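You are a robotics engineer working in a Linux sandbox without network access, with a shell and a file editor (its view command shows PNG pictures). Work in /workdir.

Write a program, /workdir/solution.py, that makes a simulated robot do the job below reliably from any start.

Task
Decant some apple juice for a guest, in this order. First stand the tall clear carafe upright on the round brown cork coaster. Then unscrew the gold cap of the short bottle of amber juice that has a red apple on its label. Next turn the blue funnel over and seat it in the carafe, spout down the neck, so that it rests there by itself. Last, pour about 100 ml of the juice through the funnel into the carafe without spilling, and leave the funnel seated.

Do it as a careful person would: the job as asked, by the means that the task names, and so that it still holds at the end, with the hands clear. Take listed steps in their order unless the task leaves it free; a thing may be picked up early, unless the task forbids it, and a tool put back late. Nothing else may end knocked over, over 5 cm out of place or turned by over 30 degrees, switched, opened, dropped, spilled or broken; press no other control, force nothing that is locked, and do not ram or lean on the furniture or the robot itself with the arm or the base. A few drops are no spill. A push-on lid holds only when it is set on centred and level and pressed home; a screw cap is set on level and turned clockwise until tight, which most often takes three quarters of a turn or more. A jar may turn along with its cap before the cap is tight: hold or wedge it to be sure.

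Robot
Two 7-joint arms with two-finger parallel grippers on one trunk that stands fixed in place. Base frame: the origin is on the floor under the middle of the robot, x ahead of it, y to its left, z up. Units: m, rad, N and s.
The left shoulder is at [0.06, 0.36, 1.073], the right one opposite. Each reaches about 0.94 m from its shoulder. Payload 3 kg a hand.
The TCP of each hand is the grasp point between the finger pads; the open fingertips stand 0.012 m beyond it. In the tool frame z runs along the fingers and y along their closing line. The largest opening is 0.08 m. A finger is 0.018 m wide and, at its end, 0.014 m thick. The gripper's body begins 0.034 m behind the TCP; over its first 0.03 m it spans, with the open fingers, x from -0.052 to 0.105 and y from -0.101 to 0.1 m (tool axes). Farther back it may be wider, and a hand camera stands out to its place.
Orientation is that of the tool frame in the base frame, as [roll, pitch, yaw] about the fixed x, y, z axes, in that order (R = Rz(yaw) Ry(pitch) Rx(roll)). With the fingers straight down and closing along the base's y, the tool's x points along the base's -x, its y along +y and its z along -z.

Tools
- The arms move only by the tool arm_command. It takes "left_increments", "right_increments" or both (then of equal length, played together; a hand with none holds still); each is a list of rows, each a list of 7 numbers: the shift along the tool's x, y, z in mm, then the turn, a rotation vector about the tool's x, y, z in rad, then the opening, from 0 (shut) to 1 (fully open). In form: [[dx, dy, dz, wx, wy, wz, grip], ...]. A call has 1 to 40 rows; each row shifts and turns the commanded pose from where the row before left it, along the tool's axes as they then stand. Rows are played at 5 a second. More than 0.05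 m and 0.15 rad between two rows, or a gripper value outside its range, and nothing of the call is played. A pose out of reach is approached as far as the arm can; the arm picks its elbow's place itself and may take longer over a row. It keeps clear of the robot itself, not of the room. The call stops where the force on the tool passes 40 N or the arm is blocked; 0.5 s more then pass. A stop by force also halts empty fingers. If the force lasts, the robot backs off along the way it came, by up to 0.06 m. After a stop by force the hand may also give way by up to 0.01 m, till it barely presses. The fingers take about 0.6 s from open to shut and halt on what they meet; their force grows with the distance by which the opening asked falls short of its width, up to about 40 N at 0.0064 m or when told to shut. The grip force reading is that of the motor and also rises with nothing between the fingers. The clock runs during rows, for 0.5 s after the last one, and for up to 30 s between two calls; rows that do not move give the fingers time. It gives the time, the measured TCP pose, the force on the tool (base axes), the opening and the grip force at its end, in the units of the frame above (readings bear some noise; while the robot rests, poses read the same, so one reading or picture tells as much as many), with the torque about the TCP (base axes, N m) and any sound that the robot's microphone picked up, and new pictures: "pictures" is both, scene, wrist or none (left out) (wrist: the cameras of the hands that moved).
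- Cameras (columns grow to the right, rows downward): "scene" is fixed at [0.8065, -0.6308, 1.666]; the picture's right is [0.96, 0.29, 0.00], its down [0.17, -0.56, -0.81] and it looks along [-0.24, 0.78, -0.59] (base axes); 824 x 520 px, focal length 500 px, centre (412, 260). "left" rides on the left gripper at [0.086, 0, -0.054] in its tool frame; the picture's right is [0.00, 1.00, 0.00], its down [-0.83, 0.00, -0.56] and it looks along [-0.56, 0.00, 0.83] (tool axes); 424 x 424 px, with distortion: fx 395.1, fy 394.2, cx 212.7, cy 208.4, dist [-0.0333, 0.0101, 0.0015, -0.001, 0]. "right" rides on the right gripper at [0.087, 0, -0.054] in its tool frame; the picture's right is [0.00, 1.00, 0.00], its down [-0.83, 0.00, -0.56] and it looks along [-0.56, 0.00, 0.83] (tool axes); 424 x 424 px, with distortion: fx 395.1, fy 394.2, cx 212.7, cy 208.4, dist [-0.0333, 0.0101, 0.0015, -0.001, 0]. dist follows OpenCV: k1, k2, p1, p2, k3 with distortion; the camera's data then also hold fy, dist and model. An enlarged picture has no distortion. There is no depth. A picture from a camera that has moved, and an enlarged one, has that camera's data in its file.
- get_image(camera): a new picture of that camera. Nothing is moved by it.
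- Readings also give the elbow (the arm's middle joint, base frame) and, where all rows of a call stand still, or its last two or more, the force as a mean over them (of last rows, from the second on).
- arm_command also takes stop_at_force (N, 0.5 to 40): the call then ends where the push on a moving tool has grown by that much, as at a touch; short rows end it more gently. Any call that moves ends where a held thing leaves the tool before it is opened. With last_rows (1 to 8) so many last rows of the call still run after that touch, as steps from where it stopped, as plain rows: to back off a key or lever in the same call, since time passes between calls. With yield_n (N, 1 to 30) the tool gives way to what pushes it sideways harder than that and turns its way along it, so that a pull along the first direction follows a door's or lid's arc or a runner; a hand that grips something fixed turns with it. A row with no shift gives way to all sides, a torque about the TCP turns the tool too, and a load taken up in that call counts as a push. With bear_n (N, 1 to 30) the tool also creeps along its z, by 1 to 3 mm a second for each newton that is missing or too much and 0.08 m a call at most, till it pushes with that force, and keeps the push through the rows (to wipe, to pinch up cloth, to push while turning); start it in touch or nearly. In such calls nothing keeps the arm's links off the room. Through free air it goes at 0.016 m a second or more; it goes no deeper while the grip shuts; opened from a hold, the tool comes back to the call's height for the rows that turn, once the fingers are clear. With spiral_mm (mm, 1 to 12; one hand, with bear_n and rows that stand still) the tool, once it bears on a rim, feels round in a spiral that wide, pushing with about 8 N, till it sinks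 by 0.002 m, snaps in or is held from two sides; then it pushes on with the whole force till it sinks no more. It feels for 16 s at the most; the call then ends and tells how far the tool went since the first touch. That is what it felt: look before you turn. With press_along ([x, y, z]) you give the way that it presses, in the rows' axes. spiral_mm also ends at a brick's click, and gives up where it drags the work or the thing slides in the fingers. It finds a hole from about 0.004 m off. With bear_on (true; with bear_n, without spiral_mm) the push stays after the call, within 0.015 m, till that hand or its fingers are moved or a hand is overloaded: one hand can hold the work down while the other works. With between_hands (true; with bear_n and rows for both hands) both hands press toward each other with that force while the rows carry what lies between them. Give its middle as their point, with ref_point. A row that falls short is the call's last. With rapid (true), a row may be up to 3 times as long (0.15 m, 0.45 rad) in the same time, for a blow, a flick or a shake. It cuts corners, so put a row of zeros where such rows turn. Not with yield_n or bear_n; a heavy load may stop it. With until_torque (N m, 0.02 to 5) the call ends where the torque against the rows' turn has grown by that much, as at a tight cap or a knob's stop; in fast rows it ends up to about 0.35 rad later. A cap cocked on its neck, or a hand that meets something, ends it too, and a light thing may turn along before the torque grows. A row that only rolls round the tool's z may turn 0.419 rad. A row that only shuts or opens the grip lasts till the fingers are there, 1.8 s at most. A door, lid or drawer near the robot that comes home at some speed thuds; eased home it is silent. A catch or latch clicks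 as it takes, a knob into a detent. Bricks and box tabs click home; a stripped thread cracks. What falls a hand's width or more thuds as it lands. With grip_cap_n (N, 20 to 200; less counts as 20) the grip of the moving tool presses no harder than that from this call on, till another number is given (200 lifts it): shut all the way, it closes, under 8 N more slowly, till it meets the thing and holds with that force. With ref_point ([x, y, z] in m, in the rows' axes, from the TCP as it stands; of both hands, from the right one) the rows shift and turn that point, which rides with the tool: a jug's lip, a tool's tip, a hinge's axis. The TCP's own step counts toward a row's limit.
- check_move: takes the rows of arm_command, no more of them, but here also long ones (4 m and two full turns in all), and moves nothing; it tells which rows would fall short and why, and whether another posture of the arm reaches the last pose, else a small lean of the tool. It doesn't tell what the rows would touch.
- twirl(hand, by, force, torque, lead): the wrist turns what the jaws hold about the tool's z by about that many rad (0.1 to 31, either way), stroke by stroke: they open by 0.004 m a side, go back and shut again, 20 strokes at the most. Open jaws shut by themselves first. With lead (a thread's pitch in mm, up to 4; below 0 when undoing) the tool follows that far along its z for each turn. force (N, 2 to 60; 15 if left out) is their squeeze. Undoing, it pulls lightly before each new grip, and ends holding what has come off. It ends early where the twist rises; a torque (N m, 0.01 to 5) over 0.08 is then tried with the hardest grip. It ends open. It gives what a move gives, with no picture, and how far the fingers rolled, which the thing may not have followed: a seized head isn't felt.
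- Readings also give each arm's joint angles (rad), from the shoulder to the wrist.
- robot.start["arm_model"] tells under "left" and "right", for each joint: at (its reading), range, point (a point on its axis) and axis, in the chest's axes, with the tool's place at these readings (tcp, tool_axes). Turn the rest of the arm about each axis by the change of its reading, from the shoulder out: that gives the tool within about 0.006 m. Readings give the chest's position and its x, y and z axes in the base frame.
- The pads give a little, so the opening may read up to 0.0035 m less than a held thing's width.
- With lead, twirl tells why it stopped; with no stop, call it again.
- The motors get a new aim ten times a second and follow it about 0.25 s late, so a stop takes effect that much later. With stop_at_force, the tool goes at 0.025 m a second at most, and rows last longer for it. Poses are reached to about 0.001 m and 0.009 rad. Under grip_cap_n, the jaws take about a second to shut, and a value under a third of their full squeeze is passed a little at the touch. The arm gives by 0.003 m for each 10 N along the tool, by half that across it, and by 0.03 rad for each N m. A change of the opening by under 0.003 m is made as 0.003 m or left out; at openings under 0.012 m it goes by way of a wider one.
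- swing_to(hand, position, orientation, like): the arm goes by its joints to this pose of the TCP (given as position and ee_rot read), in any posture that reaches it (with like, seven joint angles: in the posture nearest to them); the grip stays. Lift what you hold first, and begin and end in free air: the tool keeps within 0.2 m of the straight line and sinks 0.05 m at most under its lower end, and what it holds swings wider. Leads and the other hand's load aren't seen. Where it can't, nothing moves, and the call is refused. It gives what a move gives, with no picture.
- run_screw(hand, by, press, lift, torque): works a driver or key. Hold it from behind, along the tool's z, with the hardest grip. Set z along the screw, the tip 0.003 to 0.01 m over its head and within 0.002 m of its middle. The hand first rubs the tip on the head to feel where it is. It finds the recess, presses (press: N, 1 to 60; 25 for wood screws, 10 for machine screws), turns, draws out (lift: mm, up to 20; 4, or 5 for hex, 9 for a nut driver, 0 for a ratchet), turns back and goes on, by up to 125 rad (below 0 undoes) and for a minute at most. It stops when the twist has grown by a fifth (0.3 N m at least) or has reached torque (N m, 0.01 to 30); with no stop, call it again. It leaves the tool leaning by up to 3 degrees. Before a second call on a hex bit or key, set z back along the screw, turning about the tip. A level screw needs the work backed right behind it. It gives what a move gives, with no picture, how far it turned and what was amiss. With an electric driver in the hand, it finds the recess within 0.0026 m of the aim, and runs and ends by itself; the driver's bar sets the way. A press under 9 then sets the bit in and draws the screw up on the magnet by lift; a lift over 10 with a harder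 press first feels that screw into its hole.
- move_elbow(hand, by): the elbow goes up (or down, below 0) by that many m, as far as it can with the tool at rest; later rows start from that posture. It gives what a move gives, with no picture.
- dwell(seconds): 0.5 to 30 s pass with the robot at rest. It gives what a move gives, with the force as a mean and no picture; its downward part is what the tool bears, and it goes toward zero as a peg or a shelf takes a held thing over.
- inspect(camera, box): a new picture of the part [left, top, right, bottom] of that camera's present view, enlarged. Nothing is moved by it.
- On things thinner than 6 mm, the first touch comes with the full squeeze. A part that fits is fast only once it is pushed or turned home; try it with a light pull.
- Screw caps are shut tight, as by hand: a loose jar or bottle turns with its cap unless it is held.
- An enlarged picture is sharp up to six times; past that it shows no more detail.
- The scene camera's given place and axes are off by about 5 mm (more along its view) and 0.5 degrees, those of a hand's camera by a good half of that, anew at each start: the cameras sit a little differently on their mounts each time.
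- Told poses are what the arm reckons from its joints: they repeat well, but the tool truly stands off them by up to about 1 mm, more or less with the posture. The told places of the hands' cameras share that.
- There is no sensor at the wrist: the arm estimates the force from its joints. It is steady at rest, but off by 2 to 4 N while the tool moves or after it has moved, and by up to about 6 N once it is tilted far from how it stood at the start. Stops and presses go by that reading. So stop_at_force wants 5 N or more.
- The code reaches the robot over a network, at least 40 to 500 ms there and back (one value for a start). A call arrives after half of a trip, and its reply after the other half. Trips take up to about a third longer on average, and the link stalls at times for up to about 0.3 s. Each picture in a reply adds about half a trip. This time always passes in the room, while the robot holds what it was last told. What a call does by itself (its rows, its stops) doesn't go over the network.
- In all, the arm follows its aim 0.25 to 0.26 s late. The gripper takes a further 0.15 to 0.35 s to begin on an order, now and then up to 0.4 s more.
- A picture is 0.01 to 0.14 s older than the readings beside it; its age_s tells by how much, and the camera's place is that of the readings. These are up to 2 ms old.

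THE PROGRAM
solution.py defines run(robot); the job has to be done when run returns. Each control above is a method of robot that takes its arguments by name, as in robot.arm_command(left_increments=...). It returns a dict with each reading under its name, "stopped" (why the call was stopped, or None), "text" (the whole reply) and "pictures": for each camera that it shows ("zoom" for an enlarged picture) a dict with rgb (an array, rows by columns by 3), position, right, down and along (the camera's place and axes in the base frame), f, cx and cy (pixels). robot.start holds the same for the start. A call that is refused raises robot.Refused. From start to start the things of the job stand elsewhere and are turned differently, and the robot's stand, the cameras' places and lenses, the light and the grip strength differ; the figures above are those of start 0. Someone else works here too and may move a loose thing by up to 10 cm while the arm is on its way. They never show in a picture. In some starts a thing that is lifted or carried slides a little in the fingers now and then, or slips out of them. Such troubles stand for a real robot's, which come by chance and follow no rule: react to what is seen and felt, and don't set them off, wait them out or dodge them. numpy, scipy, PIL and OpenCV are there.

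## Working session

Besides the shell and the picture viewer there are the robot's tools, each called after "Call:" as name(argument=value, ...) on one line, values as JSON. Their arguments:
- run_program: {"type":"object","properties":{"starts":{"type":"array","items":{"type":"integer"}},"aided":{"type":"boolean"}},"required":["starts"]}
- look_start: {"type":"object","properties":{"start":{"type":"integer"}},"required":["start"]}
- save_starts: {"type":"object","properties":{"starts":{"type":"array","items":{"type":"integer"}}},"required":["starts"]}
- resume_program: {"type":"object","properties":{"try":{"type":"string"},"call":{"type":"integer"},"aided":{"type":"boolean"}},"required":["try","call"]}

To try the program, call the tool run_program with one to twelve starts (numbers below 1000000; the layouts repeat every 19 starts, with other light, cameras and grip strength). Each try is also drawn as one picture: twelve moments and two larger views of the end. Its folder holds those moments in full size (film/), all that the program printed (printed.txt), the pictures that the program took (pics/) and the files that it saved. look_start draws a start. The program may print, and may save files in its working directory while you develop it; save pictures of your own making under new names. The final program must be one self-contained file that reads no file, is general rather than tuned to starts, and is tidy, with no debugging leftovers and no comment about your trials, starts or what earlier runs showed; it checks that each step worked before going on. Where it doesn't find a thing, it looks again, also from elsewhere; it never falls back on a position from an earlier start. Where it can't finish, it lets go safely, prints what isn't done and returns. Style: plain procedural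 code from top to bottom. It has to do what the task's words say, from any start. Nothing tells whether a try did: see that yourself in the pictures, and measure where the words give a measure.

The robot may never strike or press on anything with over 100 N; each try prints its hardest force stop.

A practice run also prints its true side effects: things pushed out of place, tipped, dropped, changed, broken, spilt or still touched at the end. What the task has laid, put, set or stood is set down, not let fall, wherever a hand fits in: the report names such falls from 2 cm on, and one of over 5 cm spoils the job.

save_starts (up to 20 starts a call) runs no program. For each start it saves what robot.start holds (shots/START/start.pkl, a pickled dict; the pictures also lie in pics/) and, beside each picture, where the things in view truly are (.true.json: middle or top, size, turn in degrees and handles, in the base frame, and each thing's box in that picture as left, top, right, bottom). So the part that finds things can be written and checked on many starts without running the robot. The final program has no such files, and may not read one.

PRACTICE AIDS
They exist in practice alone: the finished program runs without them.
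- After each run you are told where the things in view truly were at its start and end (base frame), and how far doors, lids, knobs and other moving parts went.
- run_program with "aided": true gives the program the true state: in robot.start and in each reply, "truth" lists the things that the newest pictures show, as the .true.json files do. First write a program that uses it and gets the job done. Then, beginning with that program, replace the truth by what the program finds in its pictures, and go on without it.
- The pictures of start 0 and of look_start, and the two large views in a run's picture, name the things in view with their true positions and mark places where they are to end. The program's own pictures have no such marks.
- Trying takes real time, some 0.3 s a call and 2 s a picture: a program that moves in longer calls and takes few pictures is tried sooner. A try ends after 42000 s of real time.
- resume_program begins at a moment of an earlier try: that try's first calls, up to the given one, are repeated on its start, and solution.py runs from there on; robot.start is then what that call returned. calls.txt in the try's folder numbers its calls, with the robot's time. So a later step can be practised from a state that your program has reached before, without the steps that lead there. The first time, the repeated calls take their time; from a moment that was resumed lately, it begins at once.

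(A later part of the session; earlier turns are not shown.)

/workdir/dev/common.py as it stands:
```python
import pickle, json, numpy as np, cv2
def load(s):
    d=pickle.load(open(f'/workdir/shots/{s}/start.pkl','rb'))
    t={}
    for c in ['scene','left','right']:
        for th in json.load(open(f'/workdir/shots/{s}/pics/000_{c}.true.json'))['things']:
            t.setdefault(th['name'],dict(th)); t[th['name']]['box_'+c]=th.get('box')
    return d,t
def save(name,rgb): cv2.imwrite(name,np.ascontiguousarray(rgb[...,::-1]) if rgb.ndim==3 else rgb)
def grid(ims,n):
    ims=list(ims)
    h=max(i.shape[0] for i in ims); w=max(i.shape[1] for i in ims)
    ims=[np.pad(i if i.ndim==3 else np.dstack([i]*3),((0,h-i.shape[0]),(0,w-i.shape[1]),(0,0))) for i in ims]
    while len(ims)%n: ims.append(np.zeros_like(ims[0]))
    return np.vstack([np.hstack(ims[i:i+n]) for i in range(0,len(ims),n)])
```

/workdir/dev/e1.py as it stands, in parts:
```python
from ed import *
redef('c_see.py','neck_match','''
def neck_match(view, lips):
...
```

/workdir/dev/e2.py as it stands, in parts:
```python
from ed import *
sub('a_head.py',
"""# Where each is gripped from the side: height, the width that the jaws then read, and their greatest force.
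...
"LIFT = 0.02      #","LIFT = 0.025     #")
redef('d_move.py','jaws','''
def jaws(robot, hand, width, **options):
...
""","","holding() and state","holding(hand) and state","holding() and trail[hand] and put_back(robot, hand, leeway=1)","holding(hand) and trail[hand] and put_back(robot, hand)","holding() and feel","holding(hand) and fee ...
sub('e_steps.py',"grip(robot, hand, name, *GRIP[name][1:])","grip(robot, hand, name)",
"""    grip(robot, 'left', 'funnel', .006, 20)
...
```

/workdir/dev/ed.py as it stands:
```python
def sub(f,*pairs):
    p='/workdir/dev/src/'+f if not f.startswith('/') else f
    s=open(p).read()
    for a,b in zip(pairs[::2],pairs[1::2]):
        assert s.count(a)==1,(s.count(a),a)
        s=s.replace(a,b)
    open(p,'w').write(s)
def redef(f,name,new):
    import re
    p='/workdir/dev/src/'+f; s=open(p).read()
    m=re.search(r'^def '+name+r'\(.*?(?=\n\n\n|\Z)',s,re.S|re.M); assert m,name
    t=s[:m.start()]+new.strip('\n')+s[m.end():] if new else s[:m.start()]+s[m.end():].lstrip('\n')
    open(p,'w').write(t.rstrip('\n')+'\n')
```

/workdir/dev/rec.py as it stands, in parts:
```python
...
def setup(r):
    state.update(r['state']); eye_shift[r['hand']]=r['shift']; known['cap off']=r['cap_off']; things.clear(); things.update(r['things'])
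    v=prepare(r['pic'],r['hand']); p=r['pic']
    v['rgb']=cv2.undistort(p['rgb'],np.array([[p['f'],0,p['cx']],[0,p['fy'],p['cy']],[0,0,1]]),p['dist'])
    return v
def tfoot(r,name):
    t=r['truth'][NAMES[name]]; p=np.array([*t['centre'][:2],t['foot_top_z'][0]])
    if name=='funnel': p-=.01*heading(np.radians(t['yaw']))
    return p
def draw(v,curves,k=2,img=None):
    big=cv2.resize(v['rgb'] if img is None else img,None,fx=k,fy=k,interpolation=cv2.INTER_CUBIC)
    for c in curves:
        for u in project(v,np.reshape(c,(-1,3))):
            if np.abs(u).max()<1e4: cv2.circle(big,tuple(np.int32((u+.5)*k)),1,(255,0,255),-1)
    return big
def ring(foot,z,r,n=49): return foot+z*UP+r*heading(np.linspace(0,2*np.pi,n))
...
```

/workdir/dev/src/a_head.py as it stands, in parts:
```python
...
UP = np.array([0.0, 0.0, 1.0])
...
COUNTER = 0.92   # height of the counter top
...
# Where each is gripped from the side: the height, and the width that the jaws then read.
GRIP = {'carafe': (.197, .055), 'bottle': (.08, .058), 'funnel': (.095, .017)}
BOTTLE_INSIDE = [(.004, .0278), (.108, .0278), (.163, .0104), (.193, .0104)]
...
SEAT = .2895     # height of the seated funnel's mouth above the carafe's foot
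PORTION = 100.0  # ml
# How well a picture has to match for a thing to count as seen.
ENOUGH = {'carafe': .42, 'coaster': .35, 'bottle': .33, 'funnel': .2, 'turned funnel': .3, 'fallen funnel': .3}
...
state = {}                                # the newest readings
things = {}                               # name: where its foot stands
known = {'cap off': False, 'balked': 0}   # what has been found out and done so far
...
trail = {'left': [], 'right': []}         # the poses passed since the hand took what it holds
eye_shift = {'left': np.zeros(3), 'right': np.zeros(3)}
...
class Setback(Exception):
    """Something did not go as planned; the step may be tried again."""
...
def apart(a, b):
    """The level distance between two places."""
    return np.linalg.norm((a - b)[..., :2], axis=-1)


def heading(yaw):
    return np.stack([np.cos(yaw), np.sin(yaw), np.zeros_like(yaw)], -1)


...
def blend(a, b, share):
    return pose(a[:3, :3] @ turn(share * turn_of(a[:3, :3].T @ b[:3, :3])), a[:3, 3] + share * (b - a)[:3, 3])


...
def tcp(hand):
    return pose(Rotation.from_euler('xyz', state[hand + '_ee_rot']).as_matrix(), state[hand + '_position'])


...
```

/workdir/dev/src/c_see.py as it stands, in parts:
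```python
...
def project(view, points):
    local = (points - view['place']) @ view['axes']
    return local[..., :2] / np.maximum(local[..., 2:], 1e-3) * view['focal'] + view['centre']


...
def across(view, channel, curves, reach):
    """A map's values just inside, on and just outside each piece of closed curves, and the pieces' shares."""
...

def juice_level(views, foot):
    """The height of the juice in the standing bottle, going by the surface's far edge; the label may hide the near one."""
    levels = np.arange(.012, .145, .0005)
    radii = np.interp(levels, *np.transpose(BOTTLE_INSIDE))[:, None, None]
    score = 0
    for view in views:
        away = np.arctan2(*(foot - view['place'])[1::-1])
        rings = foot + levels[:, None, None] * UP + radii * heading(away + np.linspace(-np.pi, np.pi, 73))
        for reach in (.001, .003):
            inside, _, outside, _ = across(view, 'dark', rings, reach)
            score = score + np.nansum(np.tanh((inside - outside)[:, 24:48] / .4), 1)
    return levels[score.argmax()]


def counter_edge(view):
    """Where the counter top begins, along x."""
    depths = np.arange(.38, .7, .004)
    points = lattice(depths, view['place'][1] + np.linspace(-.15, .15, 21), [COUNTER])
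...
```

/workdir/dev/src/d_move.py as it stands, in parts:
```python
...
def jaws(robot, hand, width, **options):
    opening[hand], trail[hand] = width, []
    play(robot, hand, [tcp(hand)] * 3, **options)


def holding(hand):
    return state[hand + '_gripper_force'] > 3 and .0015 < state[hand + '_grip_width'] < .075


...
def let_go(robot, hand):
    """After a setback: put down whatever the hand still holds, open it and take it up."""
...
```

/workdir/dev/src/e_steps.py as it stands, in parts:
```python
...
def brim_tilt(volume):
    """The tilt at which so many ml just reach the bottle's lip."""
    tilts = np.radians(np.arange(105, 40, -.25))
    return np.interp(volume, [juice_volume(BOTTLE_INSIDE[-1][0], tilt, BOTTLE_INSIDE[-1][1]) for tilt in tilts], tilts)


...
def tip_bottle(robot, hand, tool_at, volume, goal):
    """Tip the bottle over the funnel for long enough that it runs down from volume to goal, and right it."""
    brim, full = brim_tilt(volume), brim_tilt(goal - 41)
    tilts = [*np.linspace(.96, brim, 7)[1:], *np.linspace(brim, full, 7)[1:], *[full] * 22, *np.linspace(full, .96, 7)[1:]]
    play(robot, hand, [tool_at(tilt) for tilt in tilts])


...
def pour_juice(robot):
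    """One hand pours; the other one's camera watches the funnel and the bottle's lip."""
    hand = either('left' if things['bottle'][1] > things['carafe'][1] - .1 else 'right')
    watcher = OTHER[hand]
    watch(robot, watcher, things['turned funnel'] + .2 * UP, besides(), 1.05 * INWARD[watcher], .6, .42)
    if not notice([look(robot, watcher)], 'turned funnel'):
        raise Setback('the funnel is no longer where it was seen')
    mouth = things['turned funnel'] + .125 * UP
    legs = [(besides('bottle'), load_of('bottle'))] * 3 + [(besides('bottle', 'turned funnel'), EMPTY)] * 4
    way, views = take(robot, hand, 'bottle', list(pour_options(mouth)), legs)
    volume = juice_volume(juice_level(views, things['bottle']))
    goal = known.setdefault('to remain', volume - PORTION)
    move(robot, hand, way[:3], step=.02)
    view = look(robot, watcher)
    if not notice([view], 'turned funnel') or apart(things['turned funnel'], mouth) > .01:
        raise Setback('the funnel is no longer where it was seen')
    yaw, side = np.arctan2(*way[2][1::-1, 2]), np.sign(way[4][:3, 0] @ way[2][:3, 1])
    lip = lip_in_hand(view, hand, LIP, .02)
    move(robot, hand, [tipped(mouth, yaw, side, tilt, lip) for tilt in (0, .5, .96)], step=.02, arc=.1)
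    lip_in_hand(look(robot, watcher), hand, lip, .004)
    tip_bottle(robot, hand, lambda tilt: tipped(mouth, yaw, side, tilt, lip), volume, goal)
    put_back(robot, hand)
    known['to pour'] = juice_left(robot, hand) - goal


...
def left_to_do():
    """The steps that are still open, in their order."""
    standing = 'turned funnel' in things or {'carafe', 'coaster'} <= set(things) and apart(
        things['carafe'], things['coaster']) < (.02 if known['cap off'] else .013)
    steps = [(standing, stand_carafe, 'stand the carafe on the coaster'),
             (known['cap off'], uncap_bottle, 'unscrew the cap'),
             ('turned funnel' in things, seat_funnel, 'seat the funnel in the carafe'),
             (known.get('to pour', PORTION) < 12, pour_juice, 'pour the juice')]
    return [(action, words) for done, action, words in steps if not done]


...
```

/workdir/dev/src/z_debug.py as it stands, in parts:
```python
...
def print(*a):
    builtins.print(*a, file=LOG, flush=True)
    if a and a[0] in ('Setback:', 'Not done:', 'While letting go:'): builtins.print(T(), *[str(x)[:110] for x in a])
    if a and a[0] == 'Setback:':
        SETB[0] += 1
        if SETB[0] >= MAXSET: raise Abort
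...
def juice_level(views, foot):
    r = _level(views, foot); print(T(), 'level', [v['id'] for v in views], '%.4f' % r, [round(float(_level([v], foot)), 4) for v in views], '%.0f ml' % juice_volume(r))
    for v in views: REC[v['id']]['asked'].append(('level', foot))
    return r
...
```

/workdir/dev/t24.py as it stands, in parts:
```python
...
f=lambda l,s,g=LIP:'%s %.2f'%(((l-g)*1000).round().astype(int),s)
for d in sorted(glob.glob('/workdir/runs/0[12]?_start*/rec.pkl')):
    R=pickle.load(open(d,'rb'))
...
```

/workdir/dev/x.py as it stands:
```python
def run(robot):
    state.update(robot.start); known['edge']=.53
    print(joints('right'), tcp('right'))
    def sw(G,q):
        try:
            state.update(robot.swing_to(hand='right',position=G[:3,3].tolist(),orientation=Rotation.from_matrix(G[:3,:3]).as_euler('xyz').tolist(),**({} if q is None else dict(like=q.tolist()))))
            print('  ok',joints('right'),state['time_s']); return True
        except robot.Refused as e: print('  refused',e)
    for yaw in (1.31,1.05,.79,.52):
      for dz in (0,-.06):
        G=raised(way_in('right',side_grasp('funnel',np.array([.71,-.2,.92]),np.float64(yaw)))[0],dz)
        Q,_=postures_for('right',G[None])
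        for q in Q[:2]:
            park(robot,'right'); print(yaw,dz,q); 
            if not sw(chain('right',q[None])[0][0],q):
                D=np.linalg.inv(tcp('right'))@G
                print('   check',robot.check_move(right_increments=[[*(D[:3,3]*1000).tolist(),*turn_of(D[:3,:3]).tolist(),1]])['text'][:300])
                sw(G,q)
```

Call:
run_program(starts=[0,2,3,5,6,9,11,14,15,17], aided=true)

```text
start 0: the program ran to its end; ended at 431 s after 183 calls; force stops 0; side effects: none; picture: runs/026_start0/film.png
truly, at the start (base frame, m): carafe middle [0.645, -0.03, 1.045], turned -90.0 degrees; coaster middle [0.729, 0.086, 0.923], turned -177.0 degrees; apple juice bottle middle [0.795, 0.304, 1.016], turned -71.0 degrees; funnel middle [0.765, -0.16, 0.982], turned -90.0 degrees
truly, at the end (base frame, m): carafe middle [0.727, 0.087, 1.051], turned -90.0 degrees; coaster middle [0.729, 0.086, 0.923], turned -177.0 degrees; apple juice bottle middle [0.692, 0.298, 1.016], turned -73.0 degrees; funnel middle [0.717, 0.084, 1.154], turned 179.0 degrees
 242.6 Setback: stopped in row 3 (right hand): the held thing left the tool; the commanded pose is now the measured one

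start 2: the program ran to its end; ended at 410 s after 162 calls; force stops 0; side effects: none; picture: runs/026_start2/film.png
truly, at the start (base frame, m): carafe middle [0.645, -0.13, 1.045], turned -90.0 degrees; coaster middle [0.815, -0.045, 0.923], turned 128.0 degrees; apple juice bottle middle [0.84, 0.252, 1.016], turned 165.0 degrees; funnel middle [0.765, -0.26, 0.982], turned -90.0 degrees
truly, at the end (base frame, m): carafe middle [0.815, -0.047, 1.051], turned -90.0 degrees; coaster middle [0.815, -0.045, 0.923], turned 128.0 degrees; apple juice bottle middle [0.736, 0.248, 1.016], turned 165.0 degrees; funnel middle [0.807, -0.056, 1.154], turned -136.0 degrees

start 3: the program ran to its end; ended at 411 s after 165 calls; force stops 0; side effects: none; picture: runs/026_start3/film.png
truly, at the start (base frame, m): carafe middle [0.595, -0.03, 1.045], turned -90.0 degrees; coaster middle [0.67, 0.136, 0.923], turned 145.0 degrees; apple juice bottle middle [0.727, 0.484, 1.016], turned 9.0 degrees; funnel middle [0.715, -0.16, 0.982], turned -90.0 degrees; apple juice bottle cap middle [0.727, 0.484, 1.106], turned 9.0 degrees
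truly, at the end (base frame, m): carafe middle [0.665, 0.133, 1.051], turned -90.0 degrees; coaster middle [0.67, 0.136, 0.923], turned 145.0 degrees; apple juice bottle middle [0.637, 0.351, 1.016], turned -15.0 degrees; funnel middle [0.654, 0.131, 1.154], turned 178.0 degrees

start 5: the program ran to its end; ended at 396 s after 168 calls; force stops 0; side effects: none; picture: runs/026_start5/film.png
truly, at the start (base frame, m): carafe middle [0.545, -0.08, 1.045], turned -90.0 degrees; coaster middle [0.591, 0.049, 0.923], turned 177.0 degrees; apple juice bottle middle [0.692, 0.146, 1.016], turned 169.0 degrees; funnel middle [0.665, -0.21, 0.982], turned -90.0 degrees; apple juice bottle cap middle [0.692, 0.146, 1.106], turned 169.0 degrees
truly, at the end (base frame, m): carafe middle [0.587, 0.047, 1.051], turned -90.0 degrees; coaster middle [0.591, 0.049, 0.923], turned 177.0 degrees; apple juice bottle middle [0.642, 0.248, 1.016], turned -171.0 degrees; funnel middle [0.578, 0.039, 1.154], turned -150.0 degrees

start 6: the program ran to its end; ended at 490 s after 204 calls; force stops 0; side effects: none; picture: runs/026_start6/film.png
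truly, at the start (base frame, m): carafe middle [0.645, -0.03, 1.045], turned -90.0 degrees; coaster middle [0.826, 0.065, 0.923], turned -140.0 degrees; apple juice bottle middle [0.64, 0.451, 1.016], turned 69.0 degrees; funnel middle [0.765, -0.16, 0.982], turned -90.0 degrees
truly, at the end (base frame, m): carafe middle [0.824, 0.062, 1.051], turned -90.0 degrees; coaster middle [0.826, 0.065, 0.923], turned -140.0 degrees; apple juice bottle middle [0.675, 0.295, 1.016], turned 60.0 degrees; funnel middle [0.815, 0.055, 1.154], turned -150.0 degrees
 241.6 Setback: stopped in row 3 (right hand): the held thing left the tool; the commanded pose is now the measured one
 293.6 Setback: stopped in row 3 (right hand): the held thing left the tool; the commanded pose is now the measured one

start 9: the program ran to its end; ended at 427 s after 182 calls; force stops 0; side effects: none; picture: runs/026_start9/film.png
truly, at the start (base frame, m): carafe middle [0.595, -0.08, 1.045], turned -90.0 degrees; coaster middle [0.738, -0.042, 0.923], turned -42.0 degrees; apple juice bottle middle [0.697, 0.244, 1.016], turned -51.0 degrees; funnel middle [0.715, -0.21, 0.982], turned -90.0 degrees; apple juice bottle cap middle [0.697, 0.244, 1.106], turned -51.0 degrees
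truly, at the end (base frame, m): carafe middle [0.737, -0.038, 1.051], turned -111.0 degrees; coaster middle [0.738, -0.042, 0.923], turned -42.0 degrees; apple juice bottle middle [0.698, 0.243, 1.016], turned -52.0 degrees; funnel middle [0.727, -0.041, 1.154], turned -167.0 degrees
 197.7 Setback: stopped in row 3 (right hand): the held thing left the tool; the commanded pose is now the measured one
 244.3 Setback: stopped in row 3 (right hand): the held thing left the tool; the commanded pose is now the measured one

start 11: the program ran to its end; ended at 394 s after 168 calls; force stops 0; side effects: none; picture: runs/026_start11/film.png
truly, at the start (base frame, m): carafe middle [0.595, -0.08, 1.045], turned -90.0 degrees; coaster middle [0.638, 0.116, 0.923], turned -55.0 degrees; apple juice bottle middle [0.661, 0.363, 1.016], turned 105.0 degrees; funnel middle [0.715, -0.21, 0.982], turned -90.0 degrees; apple juice bottle cap middle [0.661, 0.363, 1.106], turned 105.0 degrees
truly, at the end (base frame, m): carafe middle [0.636, 0.113, 1.051], turned -90.0 degrees; coaster middle [0.638, 0.116, 0.923], turned -55.0 degrees; apple juice bottle middle [0.638, 0.299, 1.016], turned 86.0 degrees; funnel middle [0.626, 0.111, 1.153], turned 180.0 degrees

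start 14: the program ran to its end; ended at 983 s after 407 calls; force stops 0; side effects: none; picture: runs/026_start14/film.png
truly, at the start (base frame, m): carafe middle [0.595, -0.08, 1.045], turned -90.0 degrees; coaster middle [0.757, -0.035, 0.923], turned 17.0 degrees; apple juice bottle middle [0.671, 0.19, 1.016], turned 81.0 degrees; funnel middle [0.715, -0.21, 0.982], turned -90.0 degrees
truly, at the end (base frame, m): carafe middle [0.756, -0.035, 1.051], turned -87.0 degrees; coaster middle [0.757, -0.035, 0.923], turned 17.0 degrees; apple juice bottle middle [0.667, 0.178, 1.016], turned 67.0 degrees; funnel middle [0.746, -0.041, 1.154], turned -150.0 degrees
 141.6 Setback: stopped in row 15 (left hand): the held thing left the tool; the commanded pose is now the measured one

start 15: the program ran to its end; ended at 487 s after 191 calls; force stops 0; side effects: none; picture: runs/026_start15/film.png
truly, at the start (base frame, m): carafe middle [0.645, -0.13, 1.045], turned -90.0 degrees; coaster middle [0.8, -0.04, 0.923], turned -171.0 degrees; apple juice bottle middle [0.78, 0.391, 1.016], turned 125.0 degrees; funnel middle [0.765, -0.26, 0.982], turned -90.0 degrees
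truly, at the end (base frame, m): carafe middle [0.8, -0.041, 1.051], turned -87.0 degrees; coaster middle [0.8, -0.04, 0.923], turned -171.0 degrees; apple juice bottle middle [0.743, 0.251, 1.016], turned 104.0 degrees; funnel middle [0.798, -0.05, 1.153], turned -106.0 degrees

start 17: the program ran to its end; ended at 422 s after 171 calls; force stops 0; side effects: none; picture: runs/026_start17/film.png
truly, at the start (base frame, m): carafe middle [0.645, -0.03, 1.045], turned -90.0 degrees; coaster middle [0.729, 0.178, 0.923], turned 96.0 degrees; apple juice bottle middle [0.617, 0.243, 1.016], turned -94.0 degrees; funnel middle [0.765, -0.16, 0.982], turned -90.0 degrees; apple juice bottle cap middle [0.617, 0.243, 1.106], turned -94.0 degrees
truly, at the end (base frame, m): carafe middle [0.736, 0.176, 1.051], turned -110.0 degrees; coaster middle [0.729, 0.178, 0.923], turned 96.0 degrees; apple juice bottle middle [0.643, -0.001, 1.016], turned -115.0 degrees; funnel middle [0.725, 0.174, 1.154], turned 180.0 degrees
```

```bash
cd /workdir/dev; for d in ../runs/026_start*; do echo "== $d"; grep -E "grip right funnel|left the tool.*to go| level |to pour| lip " $d/log.txt | sed 's/stopped in row.*comm/LEFT/; s/  */ /g' | cut -c1-130 | tr '\n' ';' | cut -c1-900; echo; done; grep -E "plan|Setb|twirl" ../runs/026_start14/log.txt | cut -c1-60 | awk '{print $1,$3,$4,$5,$6}' | tr '\n' ';'
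```

```text
== ../runs/026_start0
 242.6 >> right LEFTa [] to go [ 0.2 -0.2 0. ] at [ 0.766 -0.149 1.014] F [-2.0, -3.6, 1.3] w 0.0165; 242.6 grip right funnel 0.0165 0.0165 34.6; 289.9 grip right funnel 0.0171 0.0165 4.6; 383.1 level [29, 30] 0.0955 [0.0955, 0.0955] 222 ml; 386.6 true lip [ 0.113 -0. 0.005] 1; 386.6 lip 31 [0.112 0. 0.004]; 390.0 true lip [0.114 0. 0.005] 54; 390.0 lip 32 [0.112 0. 0.004]; 426.1 level [33, 34] 0.0535 [0.0545, 0.0525] 120 ml; 426.1 to pour -1.9738355888140688;

== ../runs/026_start11
 242.9 grip right funnel 0.0173 0.0165 3.5; 341.4 level [25, 26] 0.1100 [0.11, 0.109] 257 ml; 346.6 true lip [0.114 0.001 0.004] 1; 346.6 lip 27 [0.113 0.002 0.006]; 350.2 true lip [ 0.115 -0.001 0.003] 55; 350.2 lip 28 [0.11 0.002 0.002]; 387.6 level [29, 30] 0.0645 [0.065, 0.064] 147 ml; 387.6 to pour -10.361977807412643;

== ../runs/026_start14
 141.6 >> left LEFTa ['heard: thud'] to go [ -0.6 0.7 -63.2] at [0.689 0.449 1.023] F [2.6, -0.1, 1.6] w 0.0; 200.9 grip right funnel 0.0171 0.0165 5.1; 297.7 level [21, 22] 0.0930 [0.093, 0.093] 216 ml; 301.3 true lip [ 0.114 -0. 0.004] 0; 301.3 lip 23 [ 0.113 -0.002 0.006]; 305.0 true lip [0.113 0.001 0.005] 55; 305.0 lip 24 [0.111 0. 0.005]; 342.5 level [25, 26] 0.0975 [0.055, 0.0975] 227 ml; 342.5 to pour 110.92576809633235; 374.1 level [30, 31] 0.0535 [0.0525, 0.0965] 120 ml; 377.7 true lip [ 0.107 -0. 0.003] 0; 377.7 lip 32 [0.108 0.002 0.004]; 381.4 true lip [0.107 0.001 0.004] 54; 381.4 lip 33 [0.106 0. 0.004]; 419.4 level [34, 35] 0.0970 [0.097, 0.0975] 226 ml; 419.4 to pour 109.71179386560132; 453.3 level [39, 40] 0.0450 [0.045, 0.097] 100 ml; 456.8 true lip [ 0.113 -0. 0.004] 0; 456.8 lip 41 [0.114 0.002 0.004]; 460.7 true lip [0.113 0.001 0.004] 55; 460.7 lip 42 [0.115 0.002 

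== ../runs/026_start15
 325.3 grip right funnel 0.017 0.0165 4.6; 431.7 level [32, 33] 0.1015 [0.1015, 0.101] 237 ml; 436.6 true lip [0.113 0.001 0.006] 0; 436.6 lip 34 [0.113 0.002 0.005]; 440.7 true lip [0.113 0. 0.007] 55; 440.7 lip 35 [0.114 0. 0.006]; 480.8 level [36, 37] 0.0600 [0.061, 0.059] 136 ml; 480.8 to pour -0.759861354070722;

== ../runs/026_start17
 260.8 grip right funnel 0.0171 0.0165 4.3; 369.0 level [26, 27] 0.1035 [0.104, 0.1035] 242 ml; 373.0 true lip [ 0.113 -0. 0. ] 1; 373.0 lip 28 [ 0.115 0.002 -0.004]; 376.8 true lip [ 0.114 0. -0. ] 55; 376.8 lip 29 [ 0.111 0.002 -0.001]; 415.6 level [30, 31] 0.0575 [0.0595, 0.0565] 130 ml; 415.6 to pour -11.68562945441542;

== ../runs/026_start2
 261.4 grip right funnel 0.0175 0.0165 5.0; 358.2 level [25, 26] 0.1085 [0.1095, 0.108] 254 ml; 362.2 true lip [0.113 0. 0.002] 0; 362.2 lip 27 [0.112 0.002 0.001]; 366.1 true lip [0.113 0.001 0.001] 55; 366.1 lip 28 [0.111 0.002 0.004]; 404.5 level [29, 30] 0.0670 [0.0675, 0.066] 153 ml; 404.5 to pour -0.753242725858513;

== ../runs/026_start3
 257.3 grip right funnel 0.0171 0.0165 5.7; 359.2 level [25, 26] 0.0845 [0.085, 0.0845] 196 ml; 362.8 true lip [0.109 0. 0.003] 0; 362.8 lip 27 [0.106 0.002 0.003]; 366.5 true lip [ 0.109 -0.001 0.002] 55; 366.5 lip 28 [0.105 0.004 0.005]; 404.3 level [29, 30] 0.0410 [0.044, 0.041] 90 ml; 404.3 to pour -5.615758287488688;

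== ../runs/026_start5
 252.5 grip right funnel 0.0173 0.0165 5.3; 346.3 level [25, 26] 0.1060 [0.106, 0.1065] 248 ml; 350.1 true lip [ 0.113 -0.001 0.005] 1; 350.1 lip 27 [0.112 0.002 0.007]; 353.6 true lip [ 0.112 -0. 0.004] 55; 353.6 lip 28 [0.119 0. 0.008]; 390.4 level [29, 30] 0.0600 [0.061, 0.059] 136 ml; 390.4 to pour -11.68562945565003;

== ../runs/026_start6
 241.6 >> right LEFTa [] to go [0. 0.2 0. ] at [ 0.767 -0.153 1.014] F [1.8, 2.4, -4.3] w 0.0163; 241.6 grip right funnel 0.0163 0.0165 37.3; 293.6 >> right LEFTa [] to go [0. 0. 0.1] at [ 0.768 -0.154 1.015] F [4.2, 4.4, -4.0] w 0.0162; 293.6 grip right funnel 0.0162 0.0165 36.6; 342.3 grip right funnel 0.0172 0.0165 3.9; 441.8 level [34, 35] 0.0970 [0.097, 0.0965] 226 ml; 445.6 true lip [ 0.113 -0. 0.006] 1; 445.6 lip 36 [0.111 0. 0.004]; 449.1 true lip [0.113 0. 0.007] 55; 449.1 lip 37 [0.11 0.002 0.007]; 485.2 level [38, 39] 0.0580 [0.0585, 0.0575] 131 ml; 485.2 to pour 5.310009809306678;

== ../runs/026_start9
 197.7 >> right LEFTa [] to go [ 0. 0.1 -0.2] at [ 0.718 -0.201 1.015] F [2.8, 1.4, 4.5] w 0.0162; 197.7 grip right funnel 0.0162 0.0165 33.7; 244.3 >> right LEFTa [] to go [-0.4 0.5 0.1] at [ 0.717 -0.204 1.015] F [2.9, 1.3, 4.8] w 0.0162; 244.3 grip right funnel 0.0162 0.0165 39.7; 293.0 grip right funnel 0.0174 0.0165 3.2; 379.2 level [29, 30] 0.0845 [0.0845, 0.084] 196 ml; 383.0 true lip [0.113 0. 0.002] 0; 383.0 lip 31 [ 0.112 -0.002 0.001]; 386.3 true lip [0.114 0. 0.003] 55; 386.3 lip 32 [0.112 0. 0.001]; 422.1 level [33, 34] 0.0450 [0.0455, 0.045] 100 ml; 422.1 to pour 4.096035578266978;

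17.2 right get a view;20.2 right draw back [(0.43,;33.9 right take the carafe;43.3 right carry the carafe;53.8 right draw back [(0.68,;82.5 right take the bottle;95.8 left reach the cap;101.5 it has come off;137.4 left lay the cap;Setback: in row 15 (left;143.5 left draw back [(0.46,;153.8 right draw back [(0.6,;191.5 right take the funnel;204.7 left get a view;218.3 left take over the;228.7 right draw back [(0.55,;237.6 left seat the funnel;244.9 right get a view;247.0 left seat the funnel;255.8 left draw back [(0.56,;262.5 right draw back [(0.53,;278.1 right get a view;287.1 left take the bottle;355.5 right get a view;364.2 left take the bottle;433.5 right get a view;442.3 left take the bottle;511.5 right get a view;520.4 left take the bottle;590.5 right get a view;599.3 left take the bottle;669.8 right get a view;678.8 left take the bottle;750.7 right get a view;759.7 left take the bottle;832.8 right get a view;841.9 left take the bottle;912.9 right get a view;921.4 left take the bottle;
```

```bash
cd /workdir/dev; cat t13.py; cat > t25.py <<'E'
from rec import *
L=[]
for d in sorted(glob.glob('/workdir/runs/0[12]?_start*/rec.pkl')):
    R=pickle.load(open(d,'rb'))
    for i,r in enumerate(R):
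        for a in r.get('asked',[]):
            if isinstance(a,tuple) and a[0]=='level' and 'apple juice bottle' in r['truth'] and int(d.split('/')[-2][:3])>=18:
                v=setup(r); f=a[1]
                if apart(f,tfoot(r,'bottle'))>.004: f=np.array([*tfoot(r,'bottle')[:2],COUNTER])
                L.append((d.split('/')[-2].replace('_start','_'),i,r,f))
pickle.dump(L,open('lev.pkl','wb')); print(len(L))
tiles=[]
for n,i,r,f in L:
    if n=='026_14' and i<41 or n in('026_17','026_3'):
        v=setup(r); l=juice_level([v],f); c=project(v,f+.075*UP).astype(int).clip(110,314)
        t=draw(v,[ring(f,l,.0278)])[2*c[1]-220:2*c[1]+220,2*c[0]-150:2*c[0]+150].copy(); cv2.putText(t,f'{n} {i} {l:.4f}',(5,20),0,.6,(255,0,0),2); tiles.append(t)
while len(tiles)%6: tiles.append(tiles[0]*0)
cv2.imwrite('o.png',np.vstack([np.hstack(tiles[i:i+6]) for i in range(0,len(tiles),6)])[...,::-1])
E
python3 t25.py
```

```text
from rec import *
ims=[]
for s in eval(sys.argv[2]):
    k=0
    for i,r in enumerate(recs(sys.argv[1],s)):
        a=[x for x in r['asked'] if x[0]=='level']
        if a:
            k+=1
            if k not in eval(sys.argv[3]): continue
            v=setup(r); l=juice_level([v],a[0][1]); c=project(v,a[0][1]+.065*UP); im=draw(v,[ring(a[0][1],l,.0278,25)],k=1.5); c=np.int32(c*1.5)
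            im=np.pad(im,((200,200),(200,200),(0,0)))[c[1]+50:c[1]+350,c[0]+65:c[0]+335].copy(); cv2.putText(im,'%d:%d %.4f'%(s,i,l),(3,15),0,.55,(255,0,0),2); ims.append(im)
save('m.png',grid(ims,6))
158
```

View /workdir/dev/o.png

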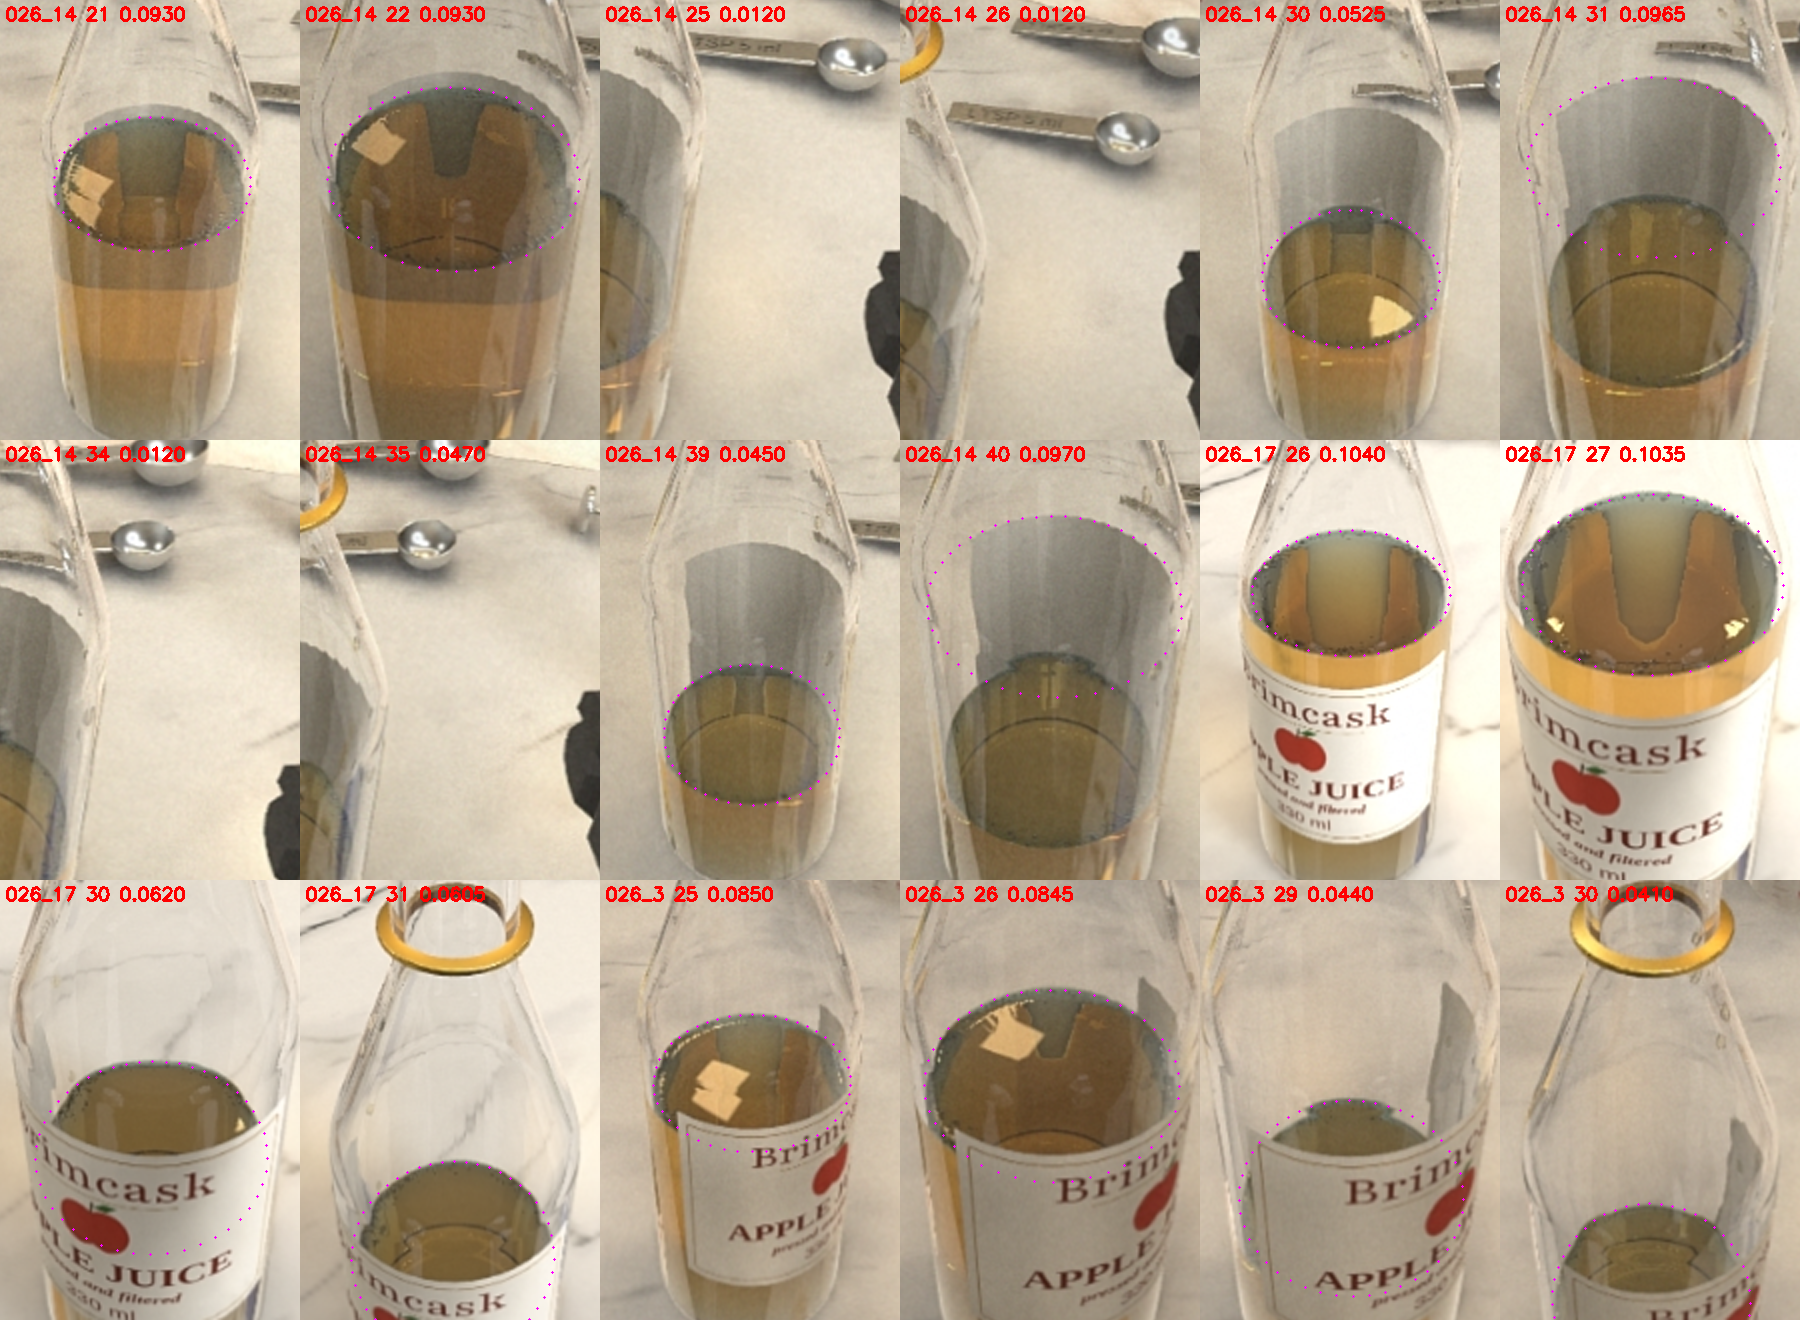

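```bash
cd /workdir/dev; sed -i "s/if apart(f,tfoot(r,'bottle'))>.004: f=.*/f=locate(v,'bottle',f,COUNTER)[0] if int(d.split('\/')[-2][:3])<26 else f/" t25.py; python3 t25.py; cat > t26.py <<'E'
from rec import *
L=pickle.load(open('lev.pkl','rb'))
levels = np.arange(.012, .145, .0005); radii = np.interp(levels, *np.transpose(BOTTLE_INSIDE))[:, None, None]
D=[]
for n,i,r,foot in L:
    view=setup(r); view['db']=view['dark']+.5*view['warm']; F={}
    away = np.arctan2(*(foot - view['place'])[1::-1])
    rings = foot + levels[:, None, None] * UP + radii * heading(away + np.linspace(-np.pi, np.pi, 73))
    for ch in('dark','db'):
        e=0
        for reach in (.001,.003):
            a,_,b,_=across(view,ch,rings,reach); e=e+np.nan_to_num(np.tanh((a-b)/.6))/2
        F[ch]=e[:,24:48].mean(1); F[ch+'n']=np.hstack([e[:,:20],e[:,52:]]).mean(1)
    for k in (.004,.007):
        a,_,b,_=across(view,'warm',rings,k); F['w%d'%(k*1000)]=np.nan_to_num(a[:,24:48]).mean(1); F['wo%d'%(k*1000)]=np.nan_to_num(b[:,24:48]).mean(1)
    D.append((n,i,F))
M={'dark':lambda F:F['dark'],'db':lambda F:F['db'],'db*near':lambda F:F['db']*(1+F['darkn']),'db*w7':lambda F:F['db']*np.clip(F['w7']/.3,0,1),'db*w4':lambda F:F['db']*np.clip(.3+F['w4']/.3,0,1),
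'all':lambda F:F['db']*(1+F['darkn'])*np.clip(.3+F['w7']/.3,0,1),'dark all':lambda F:F['dark']*(1+F['darkn'])*np.clip(.3+F['w7']/.3,0,1)}
ref=[levels[M['all'](F).argmax()] for _,_,F in D]
for k,f in M.items():
    q=[]
    for (n,i,F),l in zip(D,ref):
        s=f(F); m=np.abs(levels-l)<.006; q.append(s[~m].max()/s[m].max())
    o=np.argsort(q)[-4:]; print(k,np.percentile(q,[50,90,100]).round(2),[(D[j][0],D[j][1],round(q[j],2)) for j in o])
print('w7 at true',np.percentile([F['w7'][M['all'](F).argmax()] for _,_,F in D],[0,5,50]).round(2), 'peak',np.percentile([M['dark all'](F).max() for _,_,F in D],[0,5,50]).round(2))
p=None
for (n,i,F),l in zip(D,ref):
    if n!=p: print('\n',n,end=': '); p=n
    print('%.1f'%(1000*levels[M['dark all'](F).argmax()]),end=' ')
E
python3 t26.py | sed 's/np.float64//g'
```

```text
158
dark [0.38 1.09 1.61] [('026_14', 70, np.float32(1.4)), ('026_14', 62, np.float32(1.49)), ('026_14', 71, np.float32(1.54)), ('026_14', 79, np.float32(1.61))]
db [0.46 0.85 1.3 ] [('026_14', 70, np.float32(1.15)), ('026_14', 62, np.float32(1.18)), ('026_14', 71, np.float32(1.21)), ('026_14', 79, np.float32(1.3))]
db*near [0.41 0.71 1.2 ] [('026_14', 44, np.float32(1.0)), ('026_14', 79, np.float32(1.13)), ('026_14', 62, np.float32(1.15)), ('026_14', 71, np.float32(1.2))]
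db*w7 [0.39 0.54 0.77] [('023_12', 22, np.float32(0.68)), ('018_11', 24, np.float32(0.73)), ('018_11', 27, np.float32(0.73)), ('026_14', 79, np.float32(0.77))]
db*w4 [0.38 0.52 0.78] [('023_12', 22, np.float32(0.68)), ('018_11', 24, np.float32(0.73)), ('018_11', 27, np.float32(0.73)), ('026_14', 79, np.float32(0.78))]
all [0.35 0.5  0.78] [('026_3', 29, np.float32(0.64)), ('018_11', 24, np.float32(0.67)), ('018_11', 27, np.float32(0.7)), ('026_14', 79, np.float32(0.78))]
dark all [0.31 0.47 0.76] [('026_14', 43, np.float32(0.67)), ('026_14', 70, np.float32(0.68)), ('018_11', 24, np.float32(0.71)), ('018_11', 27, np.float32(0.76))]
w7 at true [0.07 0.26 0.38] peak [0.23 0.42 0.75]

 018_10: 94.5 94.0 94.0 94.5 
 018_11: 109.5 106.0 106.0 109.5 
 018_3: 85.5 85.5 85.0 85.0 
 018_4: 112.0 111.0 111.0 111.5 
 018_6: 97.0 97.5 97.0 97.0 
 018_7: 99.5 99.5 100.0 99.5 
 018_8: 99.0 98.5 98.5 98.5 
 023_0: 95.0 95.0 
 023_1: 98.0 97.5 52.0 51.0 
 023_10: 95.0 94.5 53.5 51.0 
 023_12: 89.0 89.0 47.5 45.5 
 023_13: 105.5 105.5 71.5 70.5 71.5 71.5 64.0 63.5 
 023_16: 98.0 97.5 58.5 56.0 58.5 59.5 54.5 52.0 55.0 54.5 52.5 50.0 
 023_17: 104.5 104.0 56.0 55.0 
 023_18: 84.0 84.0 45.5 45.0 
 023_4: 112.0 112.0 73.5 74.5 
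 023_6: 96.5 97.0 97.0 97.0 62.0 61.5 62.0 62.0 62.0 62.0 55.0 52.0 
 026_0: 95.5 95.0 55.0 52.5 
 026_11: 110.0 109.5 65.0 64.5 
 026_14: 93.0 93.0 55.0 54.0 52.0 54.5 48.0 46.5 45.0 47.0 40.0 41.0 41.5 43.5 37.5 38.5 40.0 40.0 37.0 39.0 39.5 39.0 37.0 38.5 35.0 34.5 42.0 39.0 38.0 38.0 36.0 38.5 38.5 38.0 37.5 40.0 
 026_15: 101.5 101.5 61.0 59.0 
 026_17: 103.5 103.5 58.5 57.0 
 026_2: 109.0 107.5 67.0 66.0 
 026_3: 85.0 84.5 44.0 41.0 
 026_5: 106.5 106.5 61.0 58.5 
 026_6: 97.5 96.5 58.5 57.5 
 026_9: 84.0 83.5 46.0 45.0 
```

```bash
cd /workdir/dev; cat > e3.py <<'E'
from ed import *
redef('c_see.py','juice_level','''
def juice_level(views, foot):
    """The height of the juice in the standing bottle. Its surface shows as a dark disc with the juice's colour.

    The far edge counts most, since the label may hide the near one."""
    levels = np.arange(.012, .145, .0005)
    radii = np.interp(levels, *np.transpose(BOTTLE_INSIDE))[:, None, None]
    score = 0
    for view in views:
        away = np.arctan2(*(foot - view['place'])[1::-1])
        rings = foot + levels[:, None, None] * UP + radii * heading(away + np.radians(np.arange(-60, 301, 5)))
        edge = np.nan_to_num([np.tanh((inside - outside) / .6) for inside, _, outside, _ in
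                              (across(view, 'dark', rings, reach) for reach in (.001, .003))]).mean(0)
        colour = np.nan_to_num(across(view, 'warm', rings, .007)[0][:, :24]).mean(1)
        score = score + edge[:, :24].mean(1) * (1 + edge[:, 28:68].mean(1)) * np.clip(.3 + colour / .3, 0, 1)
    return levels[score.argmax()]
''')
redef('d_move.py','grip','''
def nip(robot, hand, width):
    """Close the jaws, from about that width on, until they press with a few newtons."""
    for _ in range(5):
        jaws(robot, hand, width + .005, grip_cap_n=200)   # the jaws make no small steps
        jaws(robot, hand, width)
        if state[hand + '_gripper_force'] > 2.6:
            return
        width -= (3.8 - state[hand + '_gripper_force']) / JAW_STIFFNESS


def grip(robot, hand, name):
    if name == 'funnel':   # its tapered spout could shoot out of a hard grip
        nip(robot, hand, GRIP[name][1])
    else:
        jaws(robot, hand, 0, grip_cap_n=200)
    if not holding(hand) or abs(state[hand + '_grip_width'] - GRIP[name][1]) > .005:
        raise Setback(f'the {hand} hand did not get hold of the {name}')
    trail[hand] = [tcp(hand)]
''')
sub('d_move.py',"'_gripper_force'] > 3 and","'_gripper_force'] > 1.5 and")
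sub('a_head.py',"'funnel': (.095, .017)}","'funnel': (.095, .0174)}\nJAW_STIFFNESS = 6250.0   # N for each m that the opening asked falls short of a thing's width",
"PORTION = 100.0  # ml","PORTION = 100.0  # ml\nSHORTFALL = 12.0   # with so many ml missing, more is poured")
sub('e_steps.py',"brim_tilt(goal - 41)","brim_tilt(goal - 32 - .08 * (volume - goal))","PORTION) < 12,","PORTION) < SHORTFALL,",
"""volume - PORTION)
""","""volume - PORTION)
    known['to pour'] = volume - goal
    if known['to pour'] < SHORTFALL:
        return let_go(robot, hand)
""")
E
python3 e3.py; cat > drop.py <<'E'

MAXSET = 6
_move, _over, _insert = move, hand_funnel_over, insert_funnel
DROP = {}
def move(robot, hand, goals, **k):
    import sys
    caller = sys._getframe(1).f_code.co_name
    if not DROP:
        rng = np.random.default_rng(int(abs(eye_shift['left'][0] + 3 * eye_shift['right'][2]) * 1e6)); DROP.update(where=rng.choice(['turn_funnel', 'insert_funnel']), at=rng.uniform(0, 1))
    if caller == DROP['where'] and len(goals) >= 3:
        DROP['where'] = None; s = DROP['at']
        goals = list(goals[:2]) + ([blend(goals[1], goals[2], .5 + s)] if s < .5 else [goals[2], blend(goals[2], goals[3], 2 * s - 1)]) if hand == 'right' else [goals[0], blend(goals[0], goals[1], .6 * s)]
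        _move(robot, hand, goals, **k); jaws(robot, hand, .08 if s > .7 and hand == 'right' else .04); builtins.print('DROP', hand, round(s, 2), tcp(hand)[:3, 3])
        raise Setback('emulated drop')
    return _move(robot, hand, goals, **k)
def uncap_bottle(robot): DROP['uncapped'] = True
def left_to_do():
    standing = 'turned funnel' in things or apart(things['carafe'], things['coaster']) < .02
    return [(a, '') for done, a in [(standing, stand_carafe), ('turned funnel' in things, seat_funnel)] if not done]
E
./build.sh 0 0 drop.py
```

```text
1299 ../solution.py
```

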